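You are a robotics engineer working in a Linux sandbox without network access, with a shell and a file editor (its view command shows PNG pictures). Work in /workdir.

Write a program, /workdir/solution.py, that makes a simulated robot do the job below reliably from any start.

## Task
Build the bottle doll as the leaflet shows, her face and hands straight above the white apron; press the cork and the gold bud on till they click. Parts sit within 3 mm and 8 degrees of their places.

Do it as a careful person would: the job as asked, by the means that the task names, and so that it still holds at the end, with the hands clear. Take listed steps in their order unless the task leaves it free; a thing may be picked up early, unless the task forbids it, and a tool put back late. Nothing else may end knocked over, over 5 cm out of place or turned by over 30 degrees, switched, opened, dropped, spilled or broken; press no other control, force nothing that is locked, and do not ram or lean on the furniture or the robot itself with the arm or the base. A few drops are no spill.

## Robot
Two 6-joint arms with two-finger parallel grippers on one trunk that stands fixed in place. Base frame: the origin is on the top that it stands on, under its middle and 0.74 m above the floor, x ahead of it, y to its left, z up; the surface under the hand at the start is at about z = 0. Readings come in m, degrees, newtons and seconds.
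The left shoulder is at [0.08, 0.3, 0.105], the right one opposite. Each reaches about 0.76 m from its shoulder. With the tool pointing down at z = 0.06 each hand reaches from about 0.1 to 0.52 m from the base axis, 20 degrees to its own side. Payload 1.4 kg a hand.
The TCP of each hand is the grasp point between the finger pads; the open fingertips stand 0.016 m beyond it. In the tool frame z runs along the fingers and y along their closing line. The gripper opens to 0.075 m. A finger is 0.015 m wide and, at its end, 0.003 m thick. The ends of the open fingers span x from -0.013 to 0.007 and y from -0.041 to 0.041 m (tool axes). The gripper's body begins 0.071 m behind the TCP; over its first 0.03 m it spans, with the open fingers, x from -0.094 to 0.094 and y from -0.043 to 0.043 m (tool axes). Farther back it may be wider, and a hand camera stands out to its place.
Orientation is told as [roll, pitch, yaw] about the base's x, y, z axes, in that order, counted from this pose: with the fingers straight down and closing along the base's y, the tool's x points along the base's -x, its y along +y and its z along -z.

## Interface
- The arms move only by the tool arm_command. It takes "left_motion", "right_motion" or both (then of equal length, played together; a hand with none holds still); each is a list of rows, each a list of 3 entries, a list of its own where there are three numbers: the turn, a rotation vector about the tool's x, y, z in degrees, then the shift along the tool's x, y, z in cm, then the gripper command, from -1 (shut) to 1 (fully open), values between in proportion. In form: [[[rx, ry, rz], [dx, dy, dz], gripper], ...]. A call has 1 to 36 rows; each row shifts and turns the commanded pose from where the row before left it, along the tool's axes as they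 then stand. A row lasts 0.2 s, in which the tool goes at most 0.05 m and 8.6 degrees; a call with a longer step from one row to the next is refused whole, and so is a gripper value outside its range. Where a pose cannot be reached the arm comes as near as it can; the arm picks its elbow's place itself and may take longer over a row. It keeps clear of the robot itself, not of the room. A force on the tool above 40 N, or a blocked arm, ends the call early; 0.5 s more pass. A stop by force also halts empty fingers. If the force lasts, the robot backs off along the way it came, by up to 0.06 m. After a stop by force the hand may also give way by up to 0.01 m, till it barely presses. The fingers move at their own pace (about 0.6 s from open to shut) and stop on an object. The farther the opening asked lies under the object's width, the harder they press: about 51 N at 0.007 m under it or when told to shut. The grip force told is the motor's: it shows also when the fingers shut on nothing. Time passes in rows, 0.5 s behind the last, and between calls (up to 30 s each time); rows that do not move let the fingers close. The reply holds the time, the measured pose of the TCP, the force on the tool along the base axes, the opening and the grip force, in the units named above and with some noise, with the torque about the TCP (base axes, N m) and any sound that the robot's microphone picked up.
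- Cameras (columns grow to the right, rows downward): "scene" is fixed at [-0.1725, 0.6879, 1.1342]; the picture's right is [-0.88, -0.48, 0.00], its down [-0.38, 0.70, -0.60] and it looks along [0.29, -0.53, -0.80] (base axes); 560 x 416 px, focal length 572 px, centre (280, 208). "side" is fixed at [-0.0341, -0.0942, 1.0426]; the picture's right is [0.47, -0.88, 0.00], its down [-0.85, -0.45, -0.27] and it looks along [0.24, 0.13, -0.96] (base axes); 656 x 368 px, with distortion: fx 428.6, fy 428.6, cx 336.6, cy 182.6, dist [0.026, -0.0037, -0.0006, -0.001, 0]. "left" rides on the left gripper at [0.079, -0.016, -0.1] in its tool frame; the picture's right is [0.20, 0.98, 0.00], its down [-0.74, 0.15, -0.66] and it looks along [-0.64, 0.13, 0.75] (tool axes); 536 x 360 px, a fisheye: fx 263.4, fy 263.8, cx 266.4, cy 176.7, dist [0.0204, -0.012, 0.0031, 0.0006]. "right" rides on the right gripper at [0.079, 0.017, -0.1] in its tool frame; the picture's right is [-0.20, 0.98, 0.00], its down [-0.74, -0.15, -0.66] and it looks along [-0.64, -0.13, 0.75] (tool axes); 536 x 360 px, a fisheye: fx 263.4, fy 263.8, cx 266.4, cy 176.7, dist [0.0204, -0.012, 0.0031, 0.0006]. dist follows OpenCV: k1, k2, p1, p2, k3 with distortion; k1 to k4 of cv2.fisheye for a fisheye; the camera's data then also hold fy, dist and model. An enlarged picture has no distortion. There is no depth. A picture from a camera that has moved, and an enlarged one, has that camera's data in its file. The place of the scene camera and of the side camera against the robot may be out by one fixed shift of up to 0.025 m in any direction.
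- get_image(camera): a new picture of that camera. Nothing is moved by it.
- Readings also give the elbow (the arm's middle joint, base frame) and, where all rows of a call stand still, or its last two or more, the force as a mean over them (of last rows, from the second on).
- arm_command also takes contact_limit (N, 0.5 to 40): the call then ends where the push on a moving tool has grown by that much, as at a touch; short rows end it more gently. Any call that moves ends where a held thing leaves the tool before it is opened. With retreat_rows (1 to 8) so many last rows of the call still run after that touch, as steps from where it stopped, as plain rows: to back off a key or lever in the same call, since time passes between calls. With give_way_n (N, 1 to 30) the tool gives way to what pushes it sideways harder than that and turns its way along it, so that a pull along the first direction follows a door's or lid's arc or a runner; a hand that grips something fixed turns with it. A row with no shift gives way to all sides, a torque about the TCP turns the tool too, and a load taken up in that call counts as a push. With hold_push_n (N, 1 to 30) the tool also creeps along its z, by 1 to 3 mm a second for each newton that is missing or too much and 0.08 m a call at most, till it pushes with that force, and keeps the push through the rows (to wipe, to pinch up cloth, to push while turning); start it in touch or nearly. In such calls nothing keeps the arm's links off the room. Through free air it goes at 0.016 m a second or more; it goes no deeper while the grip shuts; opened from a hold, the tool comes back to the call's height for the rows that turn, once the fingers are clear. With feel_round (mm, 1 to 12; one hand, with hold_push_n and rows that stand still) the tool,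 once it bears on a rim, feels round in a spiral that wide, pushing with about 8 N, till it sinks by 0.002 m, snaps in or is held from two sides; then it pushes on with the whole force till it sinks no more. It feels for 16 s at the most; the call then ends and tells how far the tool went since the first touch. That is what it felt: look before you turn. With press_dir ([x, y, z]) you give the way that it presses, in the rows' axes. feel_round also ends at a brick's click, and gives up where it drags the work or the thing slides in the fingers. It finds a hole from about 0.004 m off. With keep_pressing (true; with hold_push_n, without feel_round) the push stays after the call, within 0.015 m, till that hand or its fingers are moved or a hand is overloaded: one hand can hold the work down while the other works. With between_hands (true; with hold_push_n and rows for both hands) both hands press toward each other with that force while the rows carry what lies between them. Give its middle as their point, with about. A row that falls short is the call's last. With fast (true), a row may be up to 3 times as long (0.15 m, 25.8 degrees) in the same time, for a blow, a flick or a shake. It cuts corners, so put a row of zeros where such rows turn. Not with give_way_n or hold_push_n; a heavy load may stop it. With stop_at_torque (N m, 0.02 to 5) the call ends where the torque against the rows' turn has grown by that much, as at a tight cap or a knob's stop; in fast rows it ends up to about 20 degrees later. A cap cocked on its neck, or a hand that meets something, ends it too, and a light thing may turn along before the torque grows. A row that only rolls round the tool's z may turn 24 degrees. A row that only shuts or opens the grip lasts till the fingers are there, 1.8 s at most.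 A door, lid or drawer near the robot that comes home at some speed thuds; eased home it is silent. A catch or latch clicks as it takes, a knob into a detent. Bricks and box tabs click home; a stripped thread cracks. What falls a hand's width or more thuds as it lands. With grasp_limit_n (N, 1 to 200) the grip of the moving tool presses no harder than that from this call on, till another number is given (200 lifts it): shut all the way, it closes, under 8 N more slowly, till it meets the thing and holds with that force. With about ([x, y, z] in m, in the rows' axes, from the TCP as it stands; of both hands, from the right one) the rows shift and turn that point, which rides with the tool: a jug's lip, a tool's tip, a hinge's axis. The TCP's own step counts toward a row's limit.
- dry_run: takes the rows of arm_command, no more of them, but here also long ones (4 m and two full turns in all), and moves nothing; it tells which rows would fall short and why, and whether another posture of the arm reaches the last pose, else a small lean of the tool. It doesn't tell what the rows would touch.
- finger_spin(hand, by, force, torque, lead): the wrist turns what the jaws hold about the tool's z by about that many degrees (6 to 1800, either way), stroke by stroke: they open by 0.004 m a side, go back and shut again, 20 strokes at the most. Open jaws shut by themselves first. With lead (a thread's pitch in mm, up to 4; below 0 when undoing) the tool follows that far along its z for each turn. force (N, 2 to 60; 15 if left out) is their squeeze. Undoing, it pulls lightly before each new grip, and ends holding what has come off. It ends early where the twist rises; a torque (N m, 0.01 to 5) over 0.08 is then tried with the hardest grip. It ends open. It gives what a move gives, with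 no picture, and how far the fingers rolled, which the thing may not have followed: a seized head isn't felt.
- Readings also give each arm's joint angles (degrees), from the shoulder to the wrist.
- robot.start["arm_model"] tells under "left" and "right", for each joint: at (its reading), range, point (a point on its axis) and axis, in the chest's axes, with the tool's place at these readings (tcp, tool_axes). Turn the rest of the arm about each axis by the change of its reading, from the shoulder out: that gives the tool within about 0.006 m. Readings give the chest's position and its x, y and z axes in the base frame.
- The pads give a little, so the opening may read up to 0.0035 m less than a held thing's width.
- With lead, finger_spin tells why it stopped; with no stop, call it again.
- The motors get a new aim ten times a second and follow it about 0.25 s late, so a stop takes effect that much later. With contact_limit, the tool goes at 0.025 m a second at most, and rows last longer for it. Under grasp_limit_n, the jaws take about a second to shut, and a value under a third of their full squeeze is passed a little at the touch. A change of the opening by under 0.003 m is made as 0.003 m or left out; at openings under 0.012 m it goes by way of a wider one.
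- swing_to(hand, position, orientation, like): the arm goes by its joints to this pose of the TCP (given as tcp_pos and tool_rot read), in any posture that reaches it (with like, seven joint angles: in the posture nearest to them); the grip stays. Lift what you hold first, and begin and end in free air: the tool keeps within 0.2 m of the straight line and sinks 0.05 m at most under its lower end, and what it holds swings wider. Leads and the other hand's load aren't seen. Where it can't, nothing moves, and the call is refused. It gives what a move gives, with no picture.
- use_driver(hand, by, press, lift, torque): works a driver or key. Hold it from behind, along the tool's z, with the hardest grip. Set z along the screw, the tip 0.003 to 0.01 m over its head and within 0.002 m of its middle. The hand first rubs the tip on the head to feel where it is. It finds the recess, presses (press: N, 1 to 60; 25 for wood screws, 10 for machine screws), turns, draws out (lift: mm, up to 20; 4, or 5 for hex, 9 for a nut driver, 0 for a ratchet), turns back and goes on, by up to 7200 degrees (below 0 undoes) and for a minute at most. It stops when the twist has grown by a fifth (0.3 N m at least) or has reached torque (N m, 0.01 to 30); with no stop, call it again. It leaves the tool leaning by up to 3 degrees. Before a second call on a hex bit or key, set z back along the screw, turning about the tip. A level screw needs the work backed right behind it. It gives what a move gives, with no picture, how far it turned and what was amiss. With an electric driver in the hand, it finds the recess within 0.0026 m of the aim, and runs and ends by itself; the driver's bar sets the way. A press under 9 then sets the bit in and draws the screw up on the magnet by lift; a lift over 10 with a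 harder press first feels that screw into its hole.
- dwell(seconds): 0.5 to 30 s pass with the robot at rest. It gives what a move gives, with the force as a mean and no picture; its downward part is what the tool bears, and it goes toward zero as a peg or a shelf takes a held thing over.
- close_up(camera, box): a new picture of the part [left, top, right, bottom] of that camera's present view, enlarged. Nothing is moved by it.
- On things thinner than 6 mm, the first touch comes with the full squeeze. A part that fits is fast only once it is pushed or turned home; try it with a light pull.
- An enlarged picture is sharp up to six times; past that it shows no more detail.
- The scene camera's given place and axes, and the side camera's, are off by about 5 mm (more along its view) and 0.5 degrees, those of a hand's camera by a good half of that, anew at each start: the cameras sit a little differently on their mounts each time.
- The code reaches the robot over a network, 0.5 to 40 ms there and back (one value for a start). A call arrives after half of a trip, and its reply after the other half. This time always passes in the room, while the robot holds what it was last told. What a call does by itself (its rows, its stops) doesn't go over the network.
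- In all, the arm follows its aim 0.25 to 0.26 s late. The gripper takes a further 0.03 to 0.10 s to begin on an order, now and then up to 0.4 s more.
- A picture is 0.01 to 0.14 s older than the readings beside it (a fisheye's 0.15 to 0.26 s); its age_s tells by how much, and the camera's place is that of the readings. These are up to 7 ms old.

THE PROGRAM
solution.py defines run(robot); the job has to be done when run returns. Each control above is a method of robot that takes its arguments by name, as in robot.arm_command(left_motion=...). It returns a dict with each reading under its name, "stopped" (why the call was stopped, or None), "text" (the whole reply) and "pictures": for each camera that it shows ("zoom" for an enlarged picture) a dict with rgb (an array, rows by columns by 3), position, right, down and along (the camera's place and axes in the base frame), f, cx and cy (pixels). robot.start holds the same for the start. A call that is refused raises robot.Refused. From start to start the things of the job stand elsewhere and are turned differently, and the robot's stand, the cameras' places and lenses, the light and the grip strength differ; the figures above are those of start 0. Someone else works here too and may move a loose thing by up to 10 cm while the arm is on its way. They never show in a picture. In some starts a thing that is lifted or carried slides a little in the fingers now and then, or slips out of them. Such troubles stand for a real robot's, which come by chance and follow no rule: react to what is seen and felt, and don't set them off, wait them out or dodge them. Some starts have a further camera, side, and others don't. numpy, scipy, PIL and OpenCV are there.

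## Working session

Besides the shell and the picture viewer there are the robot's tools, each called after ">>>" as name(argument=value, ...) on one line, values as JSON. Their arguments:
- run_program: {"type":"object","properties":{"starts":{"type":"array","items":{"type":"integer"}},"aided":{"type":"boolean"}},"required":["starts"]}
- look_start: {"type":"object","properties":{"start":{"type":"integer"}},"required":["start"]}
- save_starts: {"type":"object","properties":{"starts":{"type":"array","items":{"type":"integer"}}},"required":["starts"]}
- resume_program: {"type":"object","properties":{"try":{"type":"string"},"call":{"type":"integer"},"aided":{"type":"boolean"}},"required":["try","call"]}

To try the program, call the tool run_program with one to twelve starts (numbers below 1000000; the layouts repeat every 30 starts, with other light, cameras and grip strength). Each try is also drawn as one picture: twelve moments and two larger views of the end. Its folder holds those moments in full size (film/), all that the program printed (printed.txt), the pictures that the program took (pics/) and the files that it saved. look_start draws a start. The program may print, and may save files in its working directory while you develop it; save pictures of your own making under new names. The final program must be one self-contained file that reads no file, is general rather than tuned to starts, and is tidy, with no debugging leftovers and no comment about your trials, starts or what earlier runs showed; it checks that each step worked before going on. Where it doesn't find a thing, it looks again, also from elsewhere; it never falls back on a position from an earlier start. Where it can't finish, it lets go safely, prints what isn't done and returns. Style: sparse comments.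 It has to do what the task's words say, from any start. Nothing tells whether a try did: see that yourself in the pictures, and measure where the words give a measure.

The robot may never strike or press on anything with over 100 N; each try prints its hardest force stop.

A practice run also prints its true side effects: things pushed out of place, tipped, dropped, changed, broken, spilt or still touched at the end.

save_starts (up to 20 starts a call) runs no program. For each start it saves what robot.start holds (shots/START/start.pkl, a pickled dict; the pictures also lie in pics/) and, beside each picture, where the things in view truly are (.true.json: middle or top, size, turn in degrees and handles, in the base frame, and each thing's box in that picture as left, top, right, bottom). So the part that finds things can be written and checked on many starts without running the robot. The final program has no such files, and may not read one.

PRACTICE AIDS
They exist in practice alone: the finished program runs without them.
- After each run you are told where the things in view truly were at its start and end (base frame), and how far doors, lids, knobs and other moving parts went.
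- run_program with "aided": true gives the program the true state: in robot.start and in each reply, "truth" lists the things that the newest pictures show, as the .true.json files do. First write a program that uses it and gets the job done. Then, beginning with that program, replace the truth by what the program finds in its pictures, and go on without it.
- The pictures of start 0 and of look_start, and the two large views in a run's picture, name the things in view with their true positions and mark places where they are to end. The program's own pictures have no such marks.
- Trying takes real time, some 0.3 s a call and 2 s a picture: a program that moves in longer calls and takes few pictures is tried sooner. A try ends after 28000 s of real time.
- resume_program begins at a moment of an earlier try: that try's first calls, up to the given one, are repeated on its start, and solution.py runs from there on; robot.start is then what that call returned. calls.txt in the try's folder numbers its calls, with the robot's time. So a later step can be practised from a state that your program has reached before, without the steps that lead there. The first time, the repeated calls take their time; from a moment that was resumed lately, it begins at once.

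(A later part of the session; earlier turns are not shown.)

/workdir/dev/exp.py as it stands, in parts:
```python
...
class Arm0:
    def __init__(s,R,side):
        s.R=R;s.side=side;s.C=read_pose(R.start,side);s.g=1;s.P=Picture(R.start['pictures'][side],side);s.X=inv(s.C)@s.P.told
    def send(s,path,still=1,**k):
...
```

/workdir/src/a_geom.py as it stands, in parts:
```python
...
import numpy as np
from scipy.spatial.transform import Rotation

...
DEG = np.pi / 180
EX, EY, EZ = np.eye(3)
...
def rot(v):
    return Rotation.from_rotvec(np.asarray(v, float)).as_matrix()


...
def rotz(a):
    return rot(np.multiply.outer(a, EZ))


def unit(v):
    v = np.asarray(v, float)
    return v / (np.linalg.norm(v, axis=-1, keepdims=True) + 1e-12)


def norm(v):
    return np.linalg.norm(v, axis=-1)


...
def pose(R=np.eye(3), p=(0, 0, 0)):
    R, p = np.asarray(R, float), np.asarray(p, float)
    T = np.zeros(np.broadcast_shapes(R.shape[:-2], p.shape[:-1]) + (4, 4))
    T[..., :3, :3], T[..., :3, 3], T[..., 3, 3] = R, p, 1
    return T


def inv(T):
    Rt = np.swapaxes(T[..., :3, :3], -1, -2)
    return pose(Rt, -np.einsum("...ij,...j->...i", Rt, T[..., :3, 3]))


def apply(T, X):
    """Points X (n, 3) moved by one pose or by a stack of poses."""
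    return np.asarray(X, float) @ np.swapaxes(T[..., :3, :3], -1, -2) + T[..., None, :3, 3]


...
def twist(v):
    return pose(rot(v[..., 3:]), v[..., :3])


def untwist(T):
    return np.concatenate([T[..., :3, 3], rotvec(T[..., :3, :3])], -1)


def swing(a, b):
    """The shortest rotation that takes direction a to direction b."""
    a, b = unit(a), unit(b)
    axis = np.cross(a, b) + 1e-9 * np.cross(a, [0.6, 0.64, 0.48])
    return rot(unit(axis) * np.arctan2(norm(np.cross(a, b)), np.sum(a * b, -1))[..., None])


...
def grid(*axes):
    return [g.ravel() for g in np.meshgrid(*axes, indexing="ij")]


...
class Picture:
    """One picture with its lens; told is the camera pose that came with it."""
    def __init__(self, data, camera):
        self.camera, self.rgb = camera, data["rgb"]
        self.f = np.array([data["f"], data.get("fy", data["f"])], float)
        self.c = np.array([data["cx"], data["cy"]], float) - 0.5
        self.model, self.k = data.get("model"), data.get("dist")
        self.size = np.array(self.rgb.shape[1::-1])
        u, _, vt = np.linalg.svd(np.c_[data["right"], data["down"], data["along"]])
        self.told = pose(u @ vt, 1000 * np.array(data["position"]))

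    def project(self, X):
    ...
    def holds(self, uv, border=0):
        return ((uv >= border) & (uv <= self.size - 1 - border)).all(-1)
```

View /tmp/a.png

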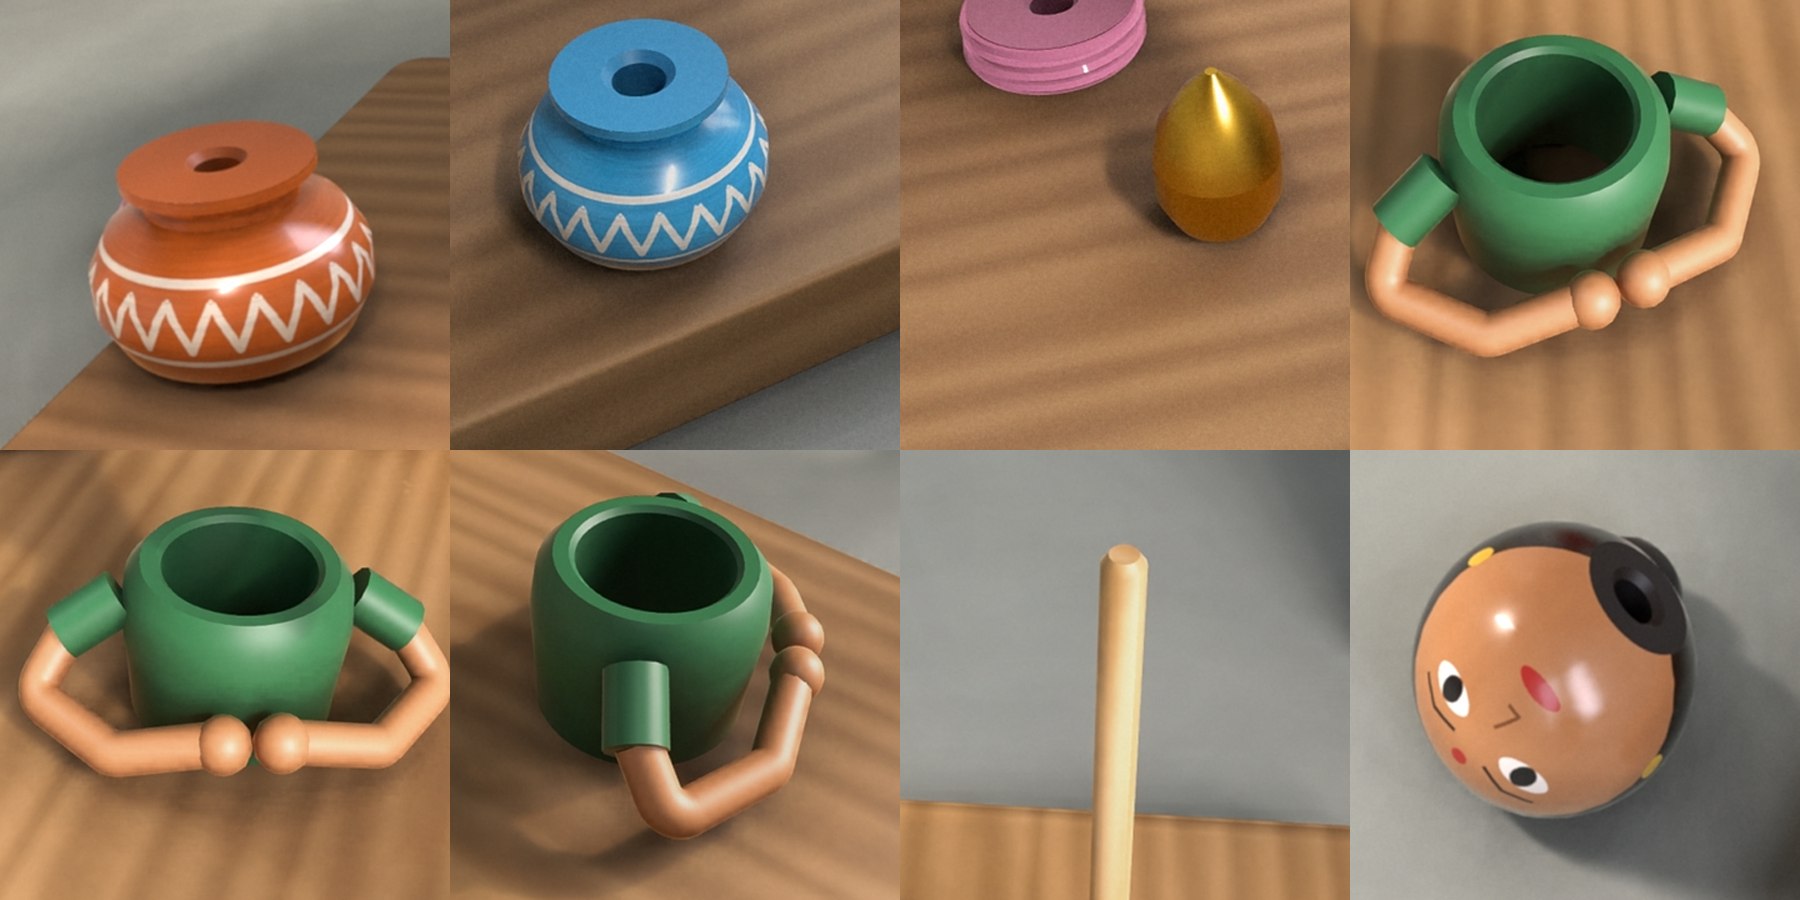

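```bash
cd /workdir; cat > src/b_shape.py <<'E'


# ---------------------------------------------------------------- shapes

COLOURS = {
    "skin": (190, 128, 84), "wood": (158, 114, 74), "stem": (200, 158, 104), "red": (178, 42, 40),
    "green": (48, 112, 68), "yellow": (205, 190, 80), "white": (205, 198, 192), "black": (42, 38, 38),
    "pink": (205, 112, 158), "orange": (190, 92, 44), "blue": (62, 142, 190), "gold": (150, 104, 22),
}
COLOUR_NAMES = list(COLOURS) + ["any"]
ANY = len(COLOURS)


def colour(name):
    return COLOUR_NAMES.index(name)


def curved(points, paint, n=14):
    """Profile entries along a smooth curve through points, leaving the last point out."""
    P = np.array(points, float)
    s = np.r_[0, np.cumsum(norm(np.diff(P, axis=0)))]
    return [(r, z, paint) for r, z in CubicSpline(s, P)(np.linspace(0, s[-1], n + 1)[:-1])]


def banded(profile, *bands):
    """Repaints the rising stretches of a profile between the heights (low, high, paint)."""
    for low, high, paint in bands:
        out = []
        for (r, z, c), (r2, z2, _) in zip(profile, profile[1:] + profile[:1]):
            inside = z2 > z and low <= z < high
            out.append((r, z, paint if inside else c))
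            for cut, after in ((low, paint), (high, c)):
                if z < cut < z2:
                    out.append((r + (r2 - r) * (cut - z) / (z2 - z), cut, after))
        profile = out
    return profile


def bore(radius, top, paint, chamfer=1.0):
    return [(radius + chamfer, top, paint), (radius, top - chamfer, paint), (radius, chamfer, paint),
            (radius + chamfer, 0, paint)]


def ball(centre, radius, paint):
    a = np.linspace(-np.pi / 2, np.pi / 2, int(radius) + 10)
    return [(radius * np.cos(t), radius * np.sin(t), paint) for t in a], pose(p=centre)


def rod(a, b, radius, paint):
    d = np.subtract(b, a)
    return [(0, 0, paint), (radius, 0, paint), (radius, norm(d), paint), (0, norm(d), paint)], pose(swing(EZ, d), a)


class Shape:
    """Bodies of revolution, each a closed (radius, height, paint) profile with its pose."""

    def __init__(self, lathes, step=1.0, voxel=0.5, paint=None, lines=()):
        self.lathes = [l if isinstance(l, tuple) else (l, pose()) for l in lathes]
        self.voxel = voxel
        verts, links, creases, count = [], [], list(lines), 0
        for profile, T in self.lathes:
            v, l, c = self._mesh(profile, T, step)
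            verts.append(v), links.append(l + count), creases.extend(c)
            count += len(v)
        verts, self.links, creases = np.vstack(verts), np.vstack(links), np.vstack(creases or [np.zeros((0, 17))])
        self.V, self.N, self.paint = verts[:, :3], verts[:, 3:6], verts[:, 6].astype(int)
        if paint:
            self.paint = paint(self.V, self.N, self.paint)
        self.low, high = self.V.min(0) - 6, self.V.max(0) + 6
        self.middle = (self.low + high) / 2
        self.radius = norm(self.V - self.middle).max()
        self._bake(high)
        bare = self.distance(self.V) > -0.6 * voxel - 0.2
        self.links = self.links[bare[self.links].all(1)]
        self.creases = creases[self.distance(creases[:, :3]) > -0.6 * voxel - 0.2]
        weight = verts[:, 7] * bare
        self.skin = np.searchsorted(np.cumsum(weight), (np.arange(1500) * 0.618034 % 1) * weight.sum())

    @staticmethod
    def _mesh(profile, T, step):
        P = np.array([p[:2] for p in profile], float)
        paints = [colour(p[2]) for p in profile]
        along = np.roll(P, -1, 0) - P
        length, along = norm(along), unit(along)
        normal = along[:, ::-1] * [1, -1]
        n = max(28, int(2 * np.pi * P[:, 0].max() / step))
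        phi = np.arange(n) * 2 * np.pi / n
        e = np.stack([np.cos(phi), np.sin(phi), 0 * phi], -1) @ T[:3, :3].T

        def ring(v):
            return v[0] * e + v[1] * T[:3, 2]

        def vertex_normal(i, j):
            j %= len(P)
            return unit(normal[i] + normal[j]) if along[i] @ along[j] > 0.85 else normal[i]

        verts, links, creases = [], [], []
        for i, p in enumerate(P):
            if p[0] > 0.2 and (along[i] @ along[i - 1] <= 0.85 or paints[i] != paints[i - 1]):
                if ANY not in (paints[i], paints[i - 1]):
                    keep = slice(None, None, max(1, int(n * step / (2 * np.pi * p[0]))))
                    creases.append(np.c_[ring(p) + T[:3, 3], np.cross(T[:3, 2], e), ring(vertex_normal(i, i - 1)),
                                         ring(vertex_normal(i - 1, i)), ring(along[i]),
                                         np.tile([paints[i], paints[i - 1]], (n, 1))][keep])
            if p[0] + P[(i + 1) % len(P), 0] < 0.2:
                continue
            m = int(length[i] / step) + 1
            n0, n1 = vertex_normal(i, i - 1), vertex_normal(i, i + 1)
            for k in range(m + 1):
                x, here = p + along[i] * length[i] * k / m, len(verts) * n + np.arange(n)
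                area = x[0] / n * length[i] / (m + 1)
                verts.append(np.c_[ring(x) + T[:3, 3], ring(unit(n0 + (n1 - n0) * k / m)), np.tile([paints[i], area], (n, 1))])
                if k:
                    links += [np.c_[here, np.roll(here, 1)], np.c_[here, here - n]]
        return np.vstack(verts), np.vstack(links), creases

    def _bake(self, high):
        axes = [np.arange(a, b, self.voxel, dtype=np.float32) for a, b in zip(self.low, high)]
        X = np.stack(np.meshgrid(*axes, indexing="ij"), -1)
        self.field = np.full(X.shape[:3], 1e3, np.float32)
        for profile, T in self.lathes:
            P = np.array([p[:2] for p in profile], float)
            origin = np.array([-P[:, 0].max(), P[:, 1].min()]) - 8
            size = ((P.max(0) + 8 - origin) * 10).astype(int)
            inside = np.zeros(size[::-1], np.uint8)
            for half in (P, P * [-1, 1]):
                cv2.fillPoly(inside, [np.round((half - origin) * 10).astype(np.int32)], 1)
            flat = (cv2.distanceTransform(1 - inside, cv2.DIST_L2, 5) - cv2.distanceTransform(inside, cv2.DIST_L2, 5)) / 10
            x = (X - T[:3, 3].astype(np.float32)) @ T[:3, :3].astype(np.float32)
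            u, v = (np.hypot(x[..., 0], x[..., 1]) - origin[0]) * 10, (x[..., 2] - origin[1]) * 10
            i, j = np.clip(u + 0.5, 0, size[0] - 1).astype(int), np.clip(v + 0.5, 0, size[1] - 1).astype(int)
            self.field = np.minimum(self.field, flat[j, i] + np.maximum(np.hypot(u - i, v - j) - 1, 0) / 10)

    def distance(self, X):
        u = (X - self.low) / self.voxel
        i = np.clip(u + 0.5, 0, np.array(self.field.shape) - 1).astype(int)
        beyond = np.maximum(np.abs(u - i).max(-1) - 0.5, 0) * self.voxel
        return self.field[i[..., 0], i[..., 1], i[..., 2]] + beyond

    def blocks(self, eye, X, slack=-0.5):
        """Which sight lines from the eye to the points X pass through the shape (all in its frame)."""
        d = unit(eye - X)
        mid = np.sum((self.middle - X) * d, -1)
        chord = self.radius ** 2 - norm(X + mid[:, None] * d - self.middle) ** 2
        half = np.sqrt(np.maximum(chord, 0))
        start, end = np.maximum(mid - half, 1.0), np.minimum(mid + half, norm(eye - X))
        hit, i = np.zeros(len(X), bool), np.flatnonzero(end > start)
        s = start[i, None] + (end - start)[i, None] * np.linspace(0, 1, 22 + int(self.radius / 2)) ** 1.3
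        hit[i] = (self.distance(X[i, None] + s[..., None] * d[i, None]) < slack).any(1)
        return hit

    def outline(self, eye, most=400):
        """Edges seen from the eye: points, outward directions, inner and outer paints."""
        g = np.einsum("ij,ij->i", self.N, self.V - eye)
        i, j = self.links[(g[self.links[:, 0]] < 0) != (g[self.links[:, 1]] < 0)].T
        s = (g[i] / (g[i] - g[j]))[:, None]
        limb = (self.V[i] + s * (self.V[j] - self.V[i]), unit(self.N[i] + s * (self.N[j] - self.N[i])),
                self.paint[i], np.full(len(i), ANY))
        X, m, inner, outer = (np.concatenate(pair) for pair in zip(limb, facing_creases(self.creases, eye)))
        keep = np.argsort(np.arange(len(X)) * 0.618034 % 1)[:most]
        keep = keep[~self.blocks(eye, X[keep])]
        return X[keep], m[keep], inner[keep], outer[keep]

    def facing(self, eye, most=400):
        """Surface points seen from the eye, with their paints."""
        i = self.skin[:most]
        i = i[np.sum(self.N[i] * unit(eye - self.V[i]), -1) > 0.25]
        i = i[~self.blocks(eye, self.V[i])]
        return self.V[i], self.paint[i]


def facing_creases(creases, eye):
    """Creases are rows of point, tangent, both faces' normals, the way into the first face, both paints."""
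    X, tangent, na, nb, into = (creases[:, k:k + 3] for k in range(0, 15, 3))
    ray = unit(X - eye)
    a, b = np.sum(na * ray, -1) < -0.08, np.sum(nb * ray, -1) < -0.08
    pa, pb = creases[:, 15].astype(int), creases[:, 16].astype(int)
    m = unit(np.cross(ray, tangent))
    into_b = np.cross(nb, tangent) * -np.sign(np.sum(np.cross(na, tangent) * into, -1))[:, None]
    m *= -np.sign(np.sum(m * np.where(a[:, None], into, into_b), -1))[:, None]
    seen = (a | b) & (np.abs(np.sum(ray * tangent, -1)) < 0.97)
    return X[seen], m[seen], np.where(a, pa, pb)[seen], np.where(a & b, pb, ANY)[seen]


def painted_line(X, normal, left, right):
    """Crease rows for a paint border through the points X."""
    tangent = unit(np.gradient(X, axis=0))
    return np.c_[X, tangent, normal, normal, np.cross(normal, tangent), np.tile([colour(left), colour(right)], (len(X), 1))]
E
cat > src/d_fit.py <<'E'


# ---------------------------------------------------------------- fitting shapes to pictures

def features(rgb):
    rgb = np.asarray(rgb, np.float32)
    r, g, b = np.moveaxis(rgb, -1, 0)
    level = rgb.mean(-1) + 14
    return np.stack([np.log(level), (r - g) / level, (0.5 * (r + g) - b) / level], -1)


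PAINT_FEATURES = features(list(COLOURS.values()) + [(99, 99, 99)])
PAINT_SPREAD = np.array([[0.75, 0.2, 0.24]] * ANY + [[99, 99, 99]], np.float32)
PAINT_SPREAD[colour("white")] = 0.55, 0.13, 0.16
PAINT_SPREAD[colour("black")] = 0.6, 0.25, 0.28
CONTRAST = np.array([0.7, 1.0, 1.0], np.float32)


def likeness(F, paint):
    d = (F - PAINT_FEATURES[paint]) / PAINT_SPREAD[paint]
    return np.exp(-0.5 * np.sum(d * d, -1))


def sample(pic, uv, blur):
    """Colours at uv, after a Gaussian blur of about that many pixels."""
    level = int(np.clip(np.round(np.log2(max(blur, 0.1) / 0.7)), 0, 4))
    cache = pic.__dict__.setdefault("blurred", {})
    if level not in cache:
        cache[level] = cv2.GaussianBlur(pic.rgb.astype(np.float32) * pic.gain, (0, 0), 0.7 * 2 ** level)
    uv = np.clip(uv, -9999, 9999).astype(np.float32)
    return cv2.remap(cache[level], uv[..., 0], uv[..., 1], cv2.INTER_LINEAR, borderMode=cv2.BORDER_REPLICATE)


def in_view(pic, X, covers, border=3):
    """Which camera-frame points are in the picture and not behind any of the covers (shape, pose)."""
    seen = pic.holds(pic.project(X), border) & (X[:, 2] > 10)
    for shape, T in covers:
        back = inv(T)
        i = np.flatnonzero(seen)
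        seen[i] = ~shape.blocks(back[:3, 3], apply(back, X[i]), 0.8)
    return seen


def edge_candidates(pic, X, m, inner, outer, reach):
    """Offsets along m at which the picture shows an edge like the expected one, and their weights."""
    here = pic.project(X)
    per_mm = pic.project(X + 0.1 * m) * 10 - here * 10
    scale = norm(per_mm)
    step = np.maximum(reach / 10, 0.7 / scale)
    k = np.arange(-13, 14)
    uv = here[:, None] + per_mm[:, None] * (step[:, None] * k)[..., None]
    rgb = sample(pic, uv, 0.5 * np.median(step * scale))
    F = features(rgb)
    slope = norm(rgb[:, 2:] - rgb[:, :-2])
    before, peak, after = slope[:, 1:-3], slope[:, 2:-2], slope[:, 3:-1]
    shift = np.clip(0.5 * (before - after) / np.minimum(before + after - 2 * peak, -1e-3), -0.5, 0.5)
    contrast = norm((F[:, 5:-1] - F[:, 1:-5]) * CONTRAST)
    inside = np.maximum(likeness(F[:, 1:-5], inner[:, None]), likeness(F[:, :-6], inner[:, None]))
    known = (outer != ANY)[:, None]
    beyond = np.where(known, np.maximum(likeness(F[:, 5:-1], outer[:, None]), likeness(F[:, 6:], outer[:, None])), 1)
    weight = contrast ** 2 / (contrast ** 2 + 0.12 ** 2) * (0.08 + 0.92 * np.sqrt(inside)) * (0.08 + 0.92 * np.sqrt(beyond))
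    wrong_way = (inner != outer)[:, None] & (inner != ANY)[:, None]
    wrong_way = wrong_way & (likeness(F[:, 5:-1], inner[:, None]) > 1.5 * inside + 0.05)
    weight *= (peak >= before) & (peak > after) & pic.holds(uv[:, 3:-3], 2)
    return (k[3:-3] + shift) * step[:, None], weight * np.where(wrong_way, 0.3, 1), 1 / scale


class Fit:
    """A pose T in the camera frame; the picture asks for a twist d about it with root @ d = rest."""

    def __init__(self, T, root=None, rest=None, score=0.0, count=0):
        self.T, self.root, self.rest, self.score, self.count = T, root, rest, score, count


def refine(shape, pic, T, reaches, covers=(), prior=None, most=400):
    """Pulls the shape's edges onto the picture's. prior is a pose with the root of its information."""
    fit = Fit(T)
    for reach in reaches:
        X, m, inner, outer = shape.outline(inv(T)[:3, 3], most)
        seen = in_view(pic, apply(T, X), covers)
        if seen.sum() < 12:
            return Fit(T)
        X, m, inner, outer = X[seen], m[seen], inner[seen], outer[seen]
        offset, weight, pixel = edge_candidates(pic, apply(T, X), m @ T[:3, :3].T, inner, outer, reach)
        J, rows = np.c_[m, np.cross(X, m)], np.arange(len(X))
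        floor = 0.06 + 0.5 * pixel + 0.002 * shape.radius
        H0, g0 = np.diag([1e-3] * 3 + [4.0] * 3), np.zeros(6)
        if prior is not None:
            H0, g0 = H0 + prior[1].T @ prior[1], prior[1].T @ prior[1] @ untwist(inv(T) @ prior[0])
        d = np.zeros(6)
        for width in reach * np.array([0.7, 0.5, 0.35, 0.25, 0.18, 0.12]):
            sigma = np.maximum(width, floor)
            miss = offset - (J @ d)[:, None]
            match = weight * np.exp(-0.5 * (miss / sigma[:, None]) ** 2)
            best = match.argmax(1)
            match = match[rows, best]
            w = match / (match + 0.15) / sigma ** 2 * min(1, 120 / len(X))
            H, g = (J.T * w) @ J, (J.T * w) @ offset[rows, best]
            d = np.linalg.solve(H + H0, g + g0)
        T = T @ twist(d)
        values, vectors = np.linalg.eigh(H)
        root = (vectors * np.sqrt(np.maximum(values, 1e-9))).T
        rest = vectors.T @ (g - H @ d) / np.sqrt(np.maximum(values, 1e-9))
        worth = np.where(inner == outer, 0.35, 1)
        fit = Fit(T, root, rest, float(match @ worth / worth.sum()), len(X))
        fit.points = X, m, offset[rows, best] - J @ d, match
    return fit


def paint_score(shape, pic, T, covers=(), most=500):
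    """How well the picture's colours agree with the shape's paints at pose T."""
    X, paint = shape.facing(inv(T)[:3, 3], most)
    X = apply(T, X)
    seen = in_view(pic, X, covers) & (paint != ANY)
    if seen.sum() < 8:
        return 0.0
    F = features(sample(pic, pic.project(X[seen])[None], 1.4))[0]
    return float(np.sqrt(likeness(F, paint[seen])).mean())
E
sed -i 's/^from scipy.spatial.transform import Rotation/from scipy.interpolate import CubicSpline\nfrom scipy.spatial.transform import Rotation/; s/        self.camera, self.rgb = camera, data\["rgb"\]/        self.camera, self.rgb, self.gain = camera, data["rgb"], np.ones(3, np.float32)/' src/a_geom.py
cat > dev/models.py <<'E'
def pot(p,paint):
    H=p['H']
    belly=curved([(p['r0'],0),(p['r1'],.14*H),(p['r2'],.3*H),(p['r3'],.46*H),(p['r4'],.64*H),(p['r5'],p['z5'])],paint)
    prof=belly+[(p['r5'],p['z5'],paint),(p['r6'],p['z6'],paint),(p['r7'],p['z7'],paint),(p['r7'],H,paint)]
    prof=banded(prof,(p['b0'],p['b1'],'white'),(p['b1'],p['b2'],'any'),(p['b2'],p['b3'],'white'))
    return Shape([prof+bore(p['h'],H,paint,p['ch'])],step=0.8)
def head(p):
    R=p['R'];H=p['H'];a=np.arcsin(H/2/R);fa=unit([np.cos(p['fe']*DEG),0,-np.sin(p['fe']*DEG)]);c=np.array([0,0,H/2])
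    prof=[(R*np.cos(t),H/2+R*np.sin(t),'black') for t in np.linspace(-a,a,25)]+bore(p['h'],H,'black',p['ch'])
    def oval(axis,w,h,left,right,n):
        t=np.linspace(0,2*np.pi,n);u=unit(np.cross(EZ,axis));v=np.cross(axis,u)
        x,y=w*np.cos(t)/R,h*np.sin(t)/R
        N=np.outer(x,u)+np.outer(y,v)+np.outer(np.sqrt(1-x*x-y*y),axis)
        L=painted_line(c+R*N,N,left,right)
        return L[abs(L[:,2]-H/2)<H/2-0.3]
    lines=[oval(fa,p['fw'],p['fh'],'skin','black',120)]
    for s in(1,-1):
        ax=rotz(s*p['ea']*DEG)@[np.cos(p['ee']*DEG),0,np.sin(p['ee']*DEG)]
        lines.append(oval(ax,p['ew'],p['eh'],'white','skin',20))
    def paint(V,N,k):
        d=V-c;u=d[:,1]/p['fw'];v=d@np.cross(fa,EY)/p['fh']
        return np.where((u*u+v*v<1)&(d@fa>0)&(norm(d)>R-0.2)&(abs(N[:,2])<0.97),colour('skin'),k)
    return Shape([prof,ball([-p['bx'],0,p['bz']],p['br'],'black')],step=0.9,paint=paint,lines=lines)
def bodice(p):
    H=p['H']
    L=[curved([(p['r0'],0),(p['r1'],.35*H),(p['r2'],.72*H),(p['r3'],H)],'green',10)+[(p['r3'],H,'green')]+bore(p['h'],H,'green',p['ch'])]
    for s in(1,-1):
        P=[np.array([p[f'x{i}'],s*p[f'y{i}'],p[f'z{i}']]) for i in range(5)]
        L+=[rod(P[0],P[1],p['rs'],'green'),rod(P[1],P[2],p['ra'],'skin'),rod(P[2],P[3],p['ra'],'skin'),rod(P[3],P[4],p['ra'],'skin'),ball(P[2],p['ra'],'skin'),ball(P[3],p['ra'],'skin'),ball(P[4],p['rh'],'skin')]
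    return Shape(L,step=1.0)
def bottle(p):
    body=curved([(p['r0'],0),(p['r1'],20),(p['r2'],45),(p['r3'],62),(p['r4'],73),(p['r5'],p['z5'])],'red',22)
    body=banded(body+[(p['r5'],p['z5'],'skin')],(0,p['b0'],'any'),(p['b0'],p['b1'],'yellow'),(p['b1'],p['b2'],'green'),(p['b2'],p['b3'],'yellow'))
    H=p['H'];n=p['n'];c=p['ch']
    prof=[(0,0,'any')]+body+[(n,p['z6'],'skin'),(n,H-c,'skin'),(n-c,H,'skin'),(p['h']+p['c2'],H,'skin'),(p['h'],H-p['c2'],'any'),(p['h'],95,'any'),(0,95,'any')]
    B=np.array([b[:2] for b in body]);z=np.linspace(p['b3'],p['a2'],40);r=np.interp(z,B[:,1],B[:,0]);sl=np.gradient(r,z)
    half=lambda z:(p['a0']+(p['a1']-p['a0'])*(z-14)/62)*DEG
    lines=[]
    for s in(1,-1):
        e=np.c_[np.cos(half(z)),s*np.sin(half(z)),0*z]
        lines.append(painted_line(e*r[:,None]+np.outer(z,EZ),unit(e-np.outer(sl,EZ)),*(('white','red')[::s])))
    t=np.linspace(-1,1,12)*half(z[-1]);e=np.c_[np.cos(t),np.sin(t),0*t]
    lines.append(painted_line(e*r[-1]+z[-1]*EZ,unit(e-sl[-1]*EZ),'red','white'))
    def paint(V,N,k): return np.where((k==colour('red'))&(abs(np.arctan2(V[:,1],V[:,0]))<half(V[:,2]))&(V[:,2]<p['a2']),colour('white'),k)
    S=Shape([prof],step=1.6,voxel=0.7,paint=paint,lines=lines)
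    C=S.creases;hem=(abs(C[:,2]-p['b3'])<0.01)&(abs(np.arctan2(C[:,1],C[:,0]))<half(p['b3']))&(C[:,5]==0)
    C[hem,15]=colour('white')
    return S
def cork(p):
    H=p['H']
    return Shape([[(0,-13,'stem'),(p['p0'],-13,'stem'),(p['p1'],-11,'stem'),(p['p1'],0,'skin'),(p['r'],0,'skin'),(p['r'],p['t'],'skin'),(p['s'],p['t'],'stem'),(p['s'],H-p['cz'],'stem'),(p['s1'],H,'stem'),(0,H,'stem')]],step=1.0)
def ring(p,paint): return Shape([[(p['r'],0,paint),(p['r'],p['H'],paint)]+bore(p['h'],p['H'],paint,p['ch'])],step=0.8)
def bud(p):
    H=p['H']
    return Shape([[(p['r0'],0,'gold')]+curved([(p['r1'],p['z1']),(p['r2'],.5*H),(p['r3'],.72*H),(p['r4'],H)],'gold',8)+[(p['r4'],H,'gold'),(0,H,'gold'),(0,12,'any'),(3.2,12,'any'),(3.2,0.8,'gold'),(4,0,'gold')]],step=0.6)
def necklace(p):
    H=p['H'];n=int(p['n'])
    return Shape([[(p['r'],0,'gold'),(p['r'],H,'gold')]+bore(p['h'],H,'gold',p['ch'])]+[ball([p['pr']*np.cos(a),p['pr']*np.sin(a),p['pz']],p['pb'],'white') for a in np.arange(n)*2*np.pi/n],step=0.9)
BUILD={'large':lambda p:pot(p,'orange'),'small':lambda p:pot(p,'blue'),'head':head,'bodice':bodice,'bottle':bottle,'cork':cork,'pad':lambda p:ring(p,'pink'),'sash':lambda p:ring(p,'yellow'),'bud':bud,'necklace':necklace}
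PAR={
'large':dict(H=28,r0=11,r1=16,r2=19.3,r3=20,r4=17.5,r5=11,z5=23,r6=11,z6=24,r7=13,z7=26.5,b0=6,b1=7,b2=15.5,b3=17,h=3.4,ch=1),
'small':dict(H=22,r0=8.2,r1=12,r2=14.5,r3=15,r4=13.1,r5=8.2,z5=18,r6=8.2,z6=19,r7=9.8,z7=20.8,b0=4.7,b1=5.5,b2=12.2,b3=13.3,h=3.4,ch=1),
'head':dict(R=19.5,H=36,h=3.4,ch=1,fe=18,fw=17.3,fh=17.3,ea=22,ee=3,ew=3.7,eh=2,bx=22.5,bz=21,br=9),
'bodice':dict(H=28,r0=17,r1=18,r2=18.5,r3=16,h=12.7,ch=1,x0=0,y0=18,z0=23,x1=1.5,y1=27,z1=16.5,x2=3,y2=34,z2=10,x3=20,y3=22,z3=7,x4=25,y4=4.5,z4=9,rs=5,ra=3.5,rh=4.4),
'bottle':dict(H=130,r0=27.5,r1=28,r2=27.5,r3=26,r4=23,r5=19,z5=80,z6=82,n=12,ch=1,h=8.5,c2=1,b0=0.8,b1=2.2,b2=12,b3=14,a0=36,a1=22,a2=76),
'cork':dict(H=109.5,p0=7,p1=8.3,r=12.5,t=5,s=3,s1=2,cz=1.5),
'pad':dict(r=14,H=8,h=3.4,ch=1),'sash':dict(r=20.5,H=10,h=12.7,ch=1),
'bud':dict(H=22,r0=5.5,r1=8,z1=6,r2=7.5,r3=5.2,r4=0.8),
'necklace':dict(r=15,H=6,h=12.7,ch=1,n=14,pr=17.8,pz=4.5,pb=4.1)}
import json,os
if os.path.exists('/workdir/dev/par.json'):
    for k,v in json.load(open('/workdir/dev/par.json')).items(): PAR[k].update(v)
TRUE={'doll head':'head','yarn pad':'pad','large water pot':'large','small water pot':'small','gold bud':'bud','dress bottle':'bottle','yarn sash':'sash','bodice':'bodice','pearl necklace':'necklace','long-stemmed cork':'cork'}
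def truth_pose(t):
    n=TRUE[t['name']];R=rotz((t['yaw']-90)*DEG);p=1000*np.array(t['centre']);z=1000*t['foot_top_z'][0]
    p[2]=18 if n=='cork' or z>10 else 0
    p-=R@{'head':[-6,0,0],'bodice':[5.5,0,0]}.get(n,[0,0,0])
    return pose(R,p)
def overlay(pic,fit,crop=None,s=1.0):
    im=np.ascontiguousarray(pic.rgb.copy())
    if fit.count:
        X,m,r,w=fit.points;u=pic.project(apply(fit.T,X))
        c=u.mean(0) if crop else pic.size/2;h=(crop or pic.size.max())/2
        if crop=='auto': pass
    else: return cv2.resize(im,(int(s*(crop or 536)),)*2)
    M=np.array([[s,0,s*(h-c[0])],[0,s,s*(h-c[1])]]);im=cv2.warpAffine(im,M,(int(2*h*s),)*2,flags=cv2.INTER_CUBIC)
    for x,ww in zip(u*s+M[:,2],w): cv2.circle(im,(int(x[0]*16),int(x[1]*16)),12,(0,255,0) if ww>0.25 else (255,0,255),-1,cv2.LINE_AA,4)
    return im
def sheet(ims,cols,out='/tmp/a.png'):
    h=max(i.shape[0] for i in ims);w=max(i.shape[1] for i in ims);M=np.zeros((h*-(-len(ims)//cols),w*cols,3),np.uint8)
    for k,i in enumerate(ims): M[k//cols*h:k//cols*h+i.shape[0],k%cols*w:k%cols*w+i.shape[1]]=i
    cv2.imwrite(out,M[...,::-1])
E
cat > dev/lib0.py <<'E'
import pickle,time,sys,glob
for f in('src/a_geom.py','src/b_shape.py','src/d_fit.py','dev/models.py'): exec(compile(open('/workdir/'+f).read(),f,'exec'))
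np.set_printoptions(precision=2,suppress=True,linewidth=200)
E
cat > dev/initviews.py <<'E'
exec(open('/workdir/dev/lib0.py').read())
# first alignment of every tagged zoom, starting from the truth
views={}
want=sys.argv[1].split(',')
if os.path.exists('dev/views.pkl'): views=pickle.load(open('dev/views.pkl','rb'))
for n in want:
    t0=time.time();S=BUILD[n](PAR[n]);print(n,'build',time.time()-t0,len(S.V),len(S.creases));views[n]=[];ims=[]
    for d in sorted(glob.glob('runs/00[678]*')):
        if not os.path.exists(d+'/log.pkl'): continue
        L=pickle.load(open(d+'/log.pkl','rb'));tr={t['name']:t for t in L[0][2]['truth']}
        for name,k,r in L:
            if TRUE.get(k.get('tag'))!=n or tr[k['tag']]['tilt'] not in(0,180): continue
            pic=Picture(r['pictures']['zoom'],k['camera']);T0=inv(pic.told)@truth_pose(tr[k['tag']])
            best=None
            for a,b in zip(*grid(np.arange(-4,5,1.3)*DEG,np.arange(-4,5,1.3)*DEG)):
                T=pose(rot([a,b,0]))@T0
                f=refine(S,pic,T,[4,2],prior=(T,np.diag([.2,.2,.2,30,30,30])),most=200);f.s=f.score+paint_score(S,pic,f.T)
                if best is None or f.s>best.s: best=f
            f=refine(S,pic,best.T,[2,1,1],prior=(best.T,np.diag([.1,.1,.1,20,20,20])),most=900)
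            views[n].append((r['pictures']['zoom'],f.T,T0,d))
            im=overlay(pic,f,536 if n in('bottle','cork') else 380,0.8 if n in('bottle','cork') else 1.1);cv2.putText(im,f'{len(ims)} {f.score:.2f} {paint_score(S,pic,f.T):.2f} d{norm(f.T[:3,3])/norm(T0[:3,3]):.3f}',(3,14),0,0.5,(255,255,0));ims.append(im)
    sheet(ims[:12],4,f'/tmp/{n}.png');print(len(ims),time.time()-t0)
pickle.dump(views,open('dev/views.pkl','wb'))
E
python3 dev/initviews.py large,small,head,bodice,bud,pad,cork,bottle
```

```text
large build 0.3403818607330322 21352 1243
4 5.528049468994141
small build 0.10355353355407715 13924 966
4 4.374267339706421
head build 0.42671871185302734 23884 268
8 9.373952865600586
bodice build 2.1789166927337646 20961 1002
8 13.0443696975708
bud build 0.048056602478027344 7476 135
8 8.040168285369873
pad build 0.03324079513549805 5777 348
3 3.5458462238311768
cork build 0.36378002166748047 12636 443
24 25.706897735595703
bottle build 0.3359236717224121 20165 748
24 30.500324726104736
```

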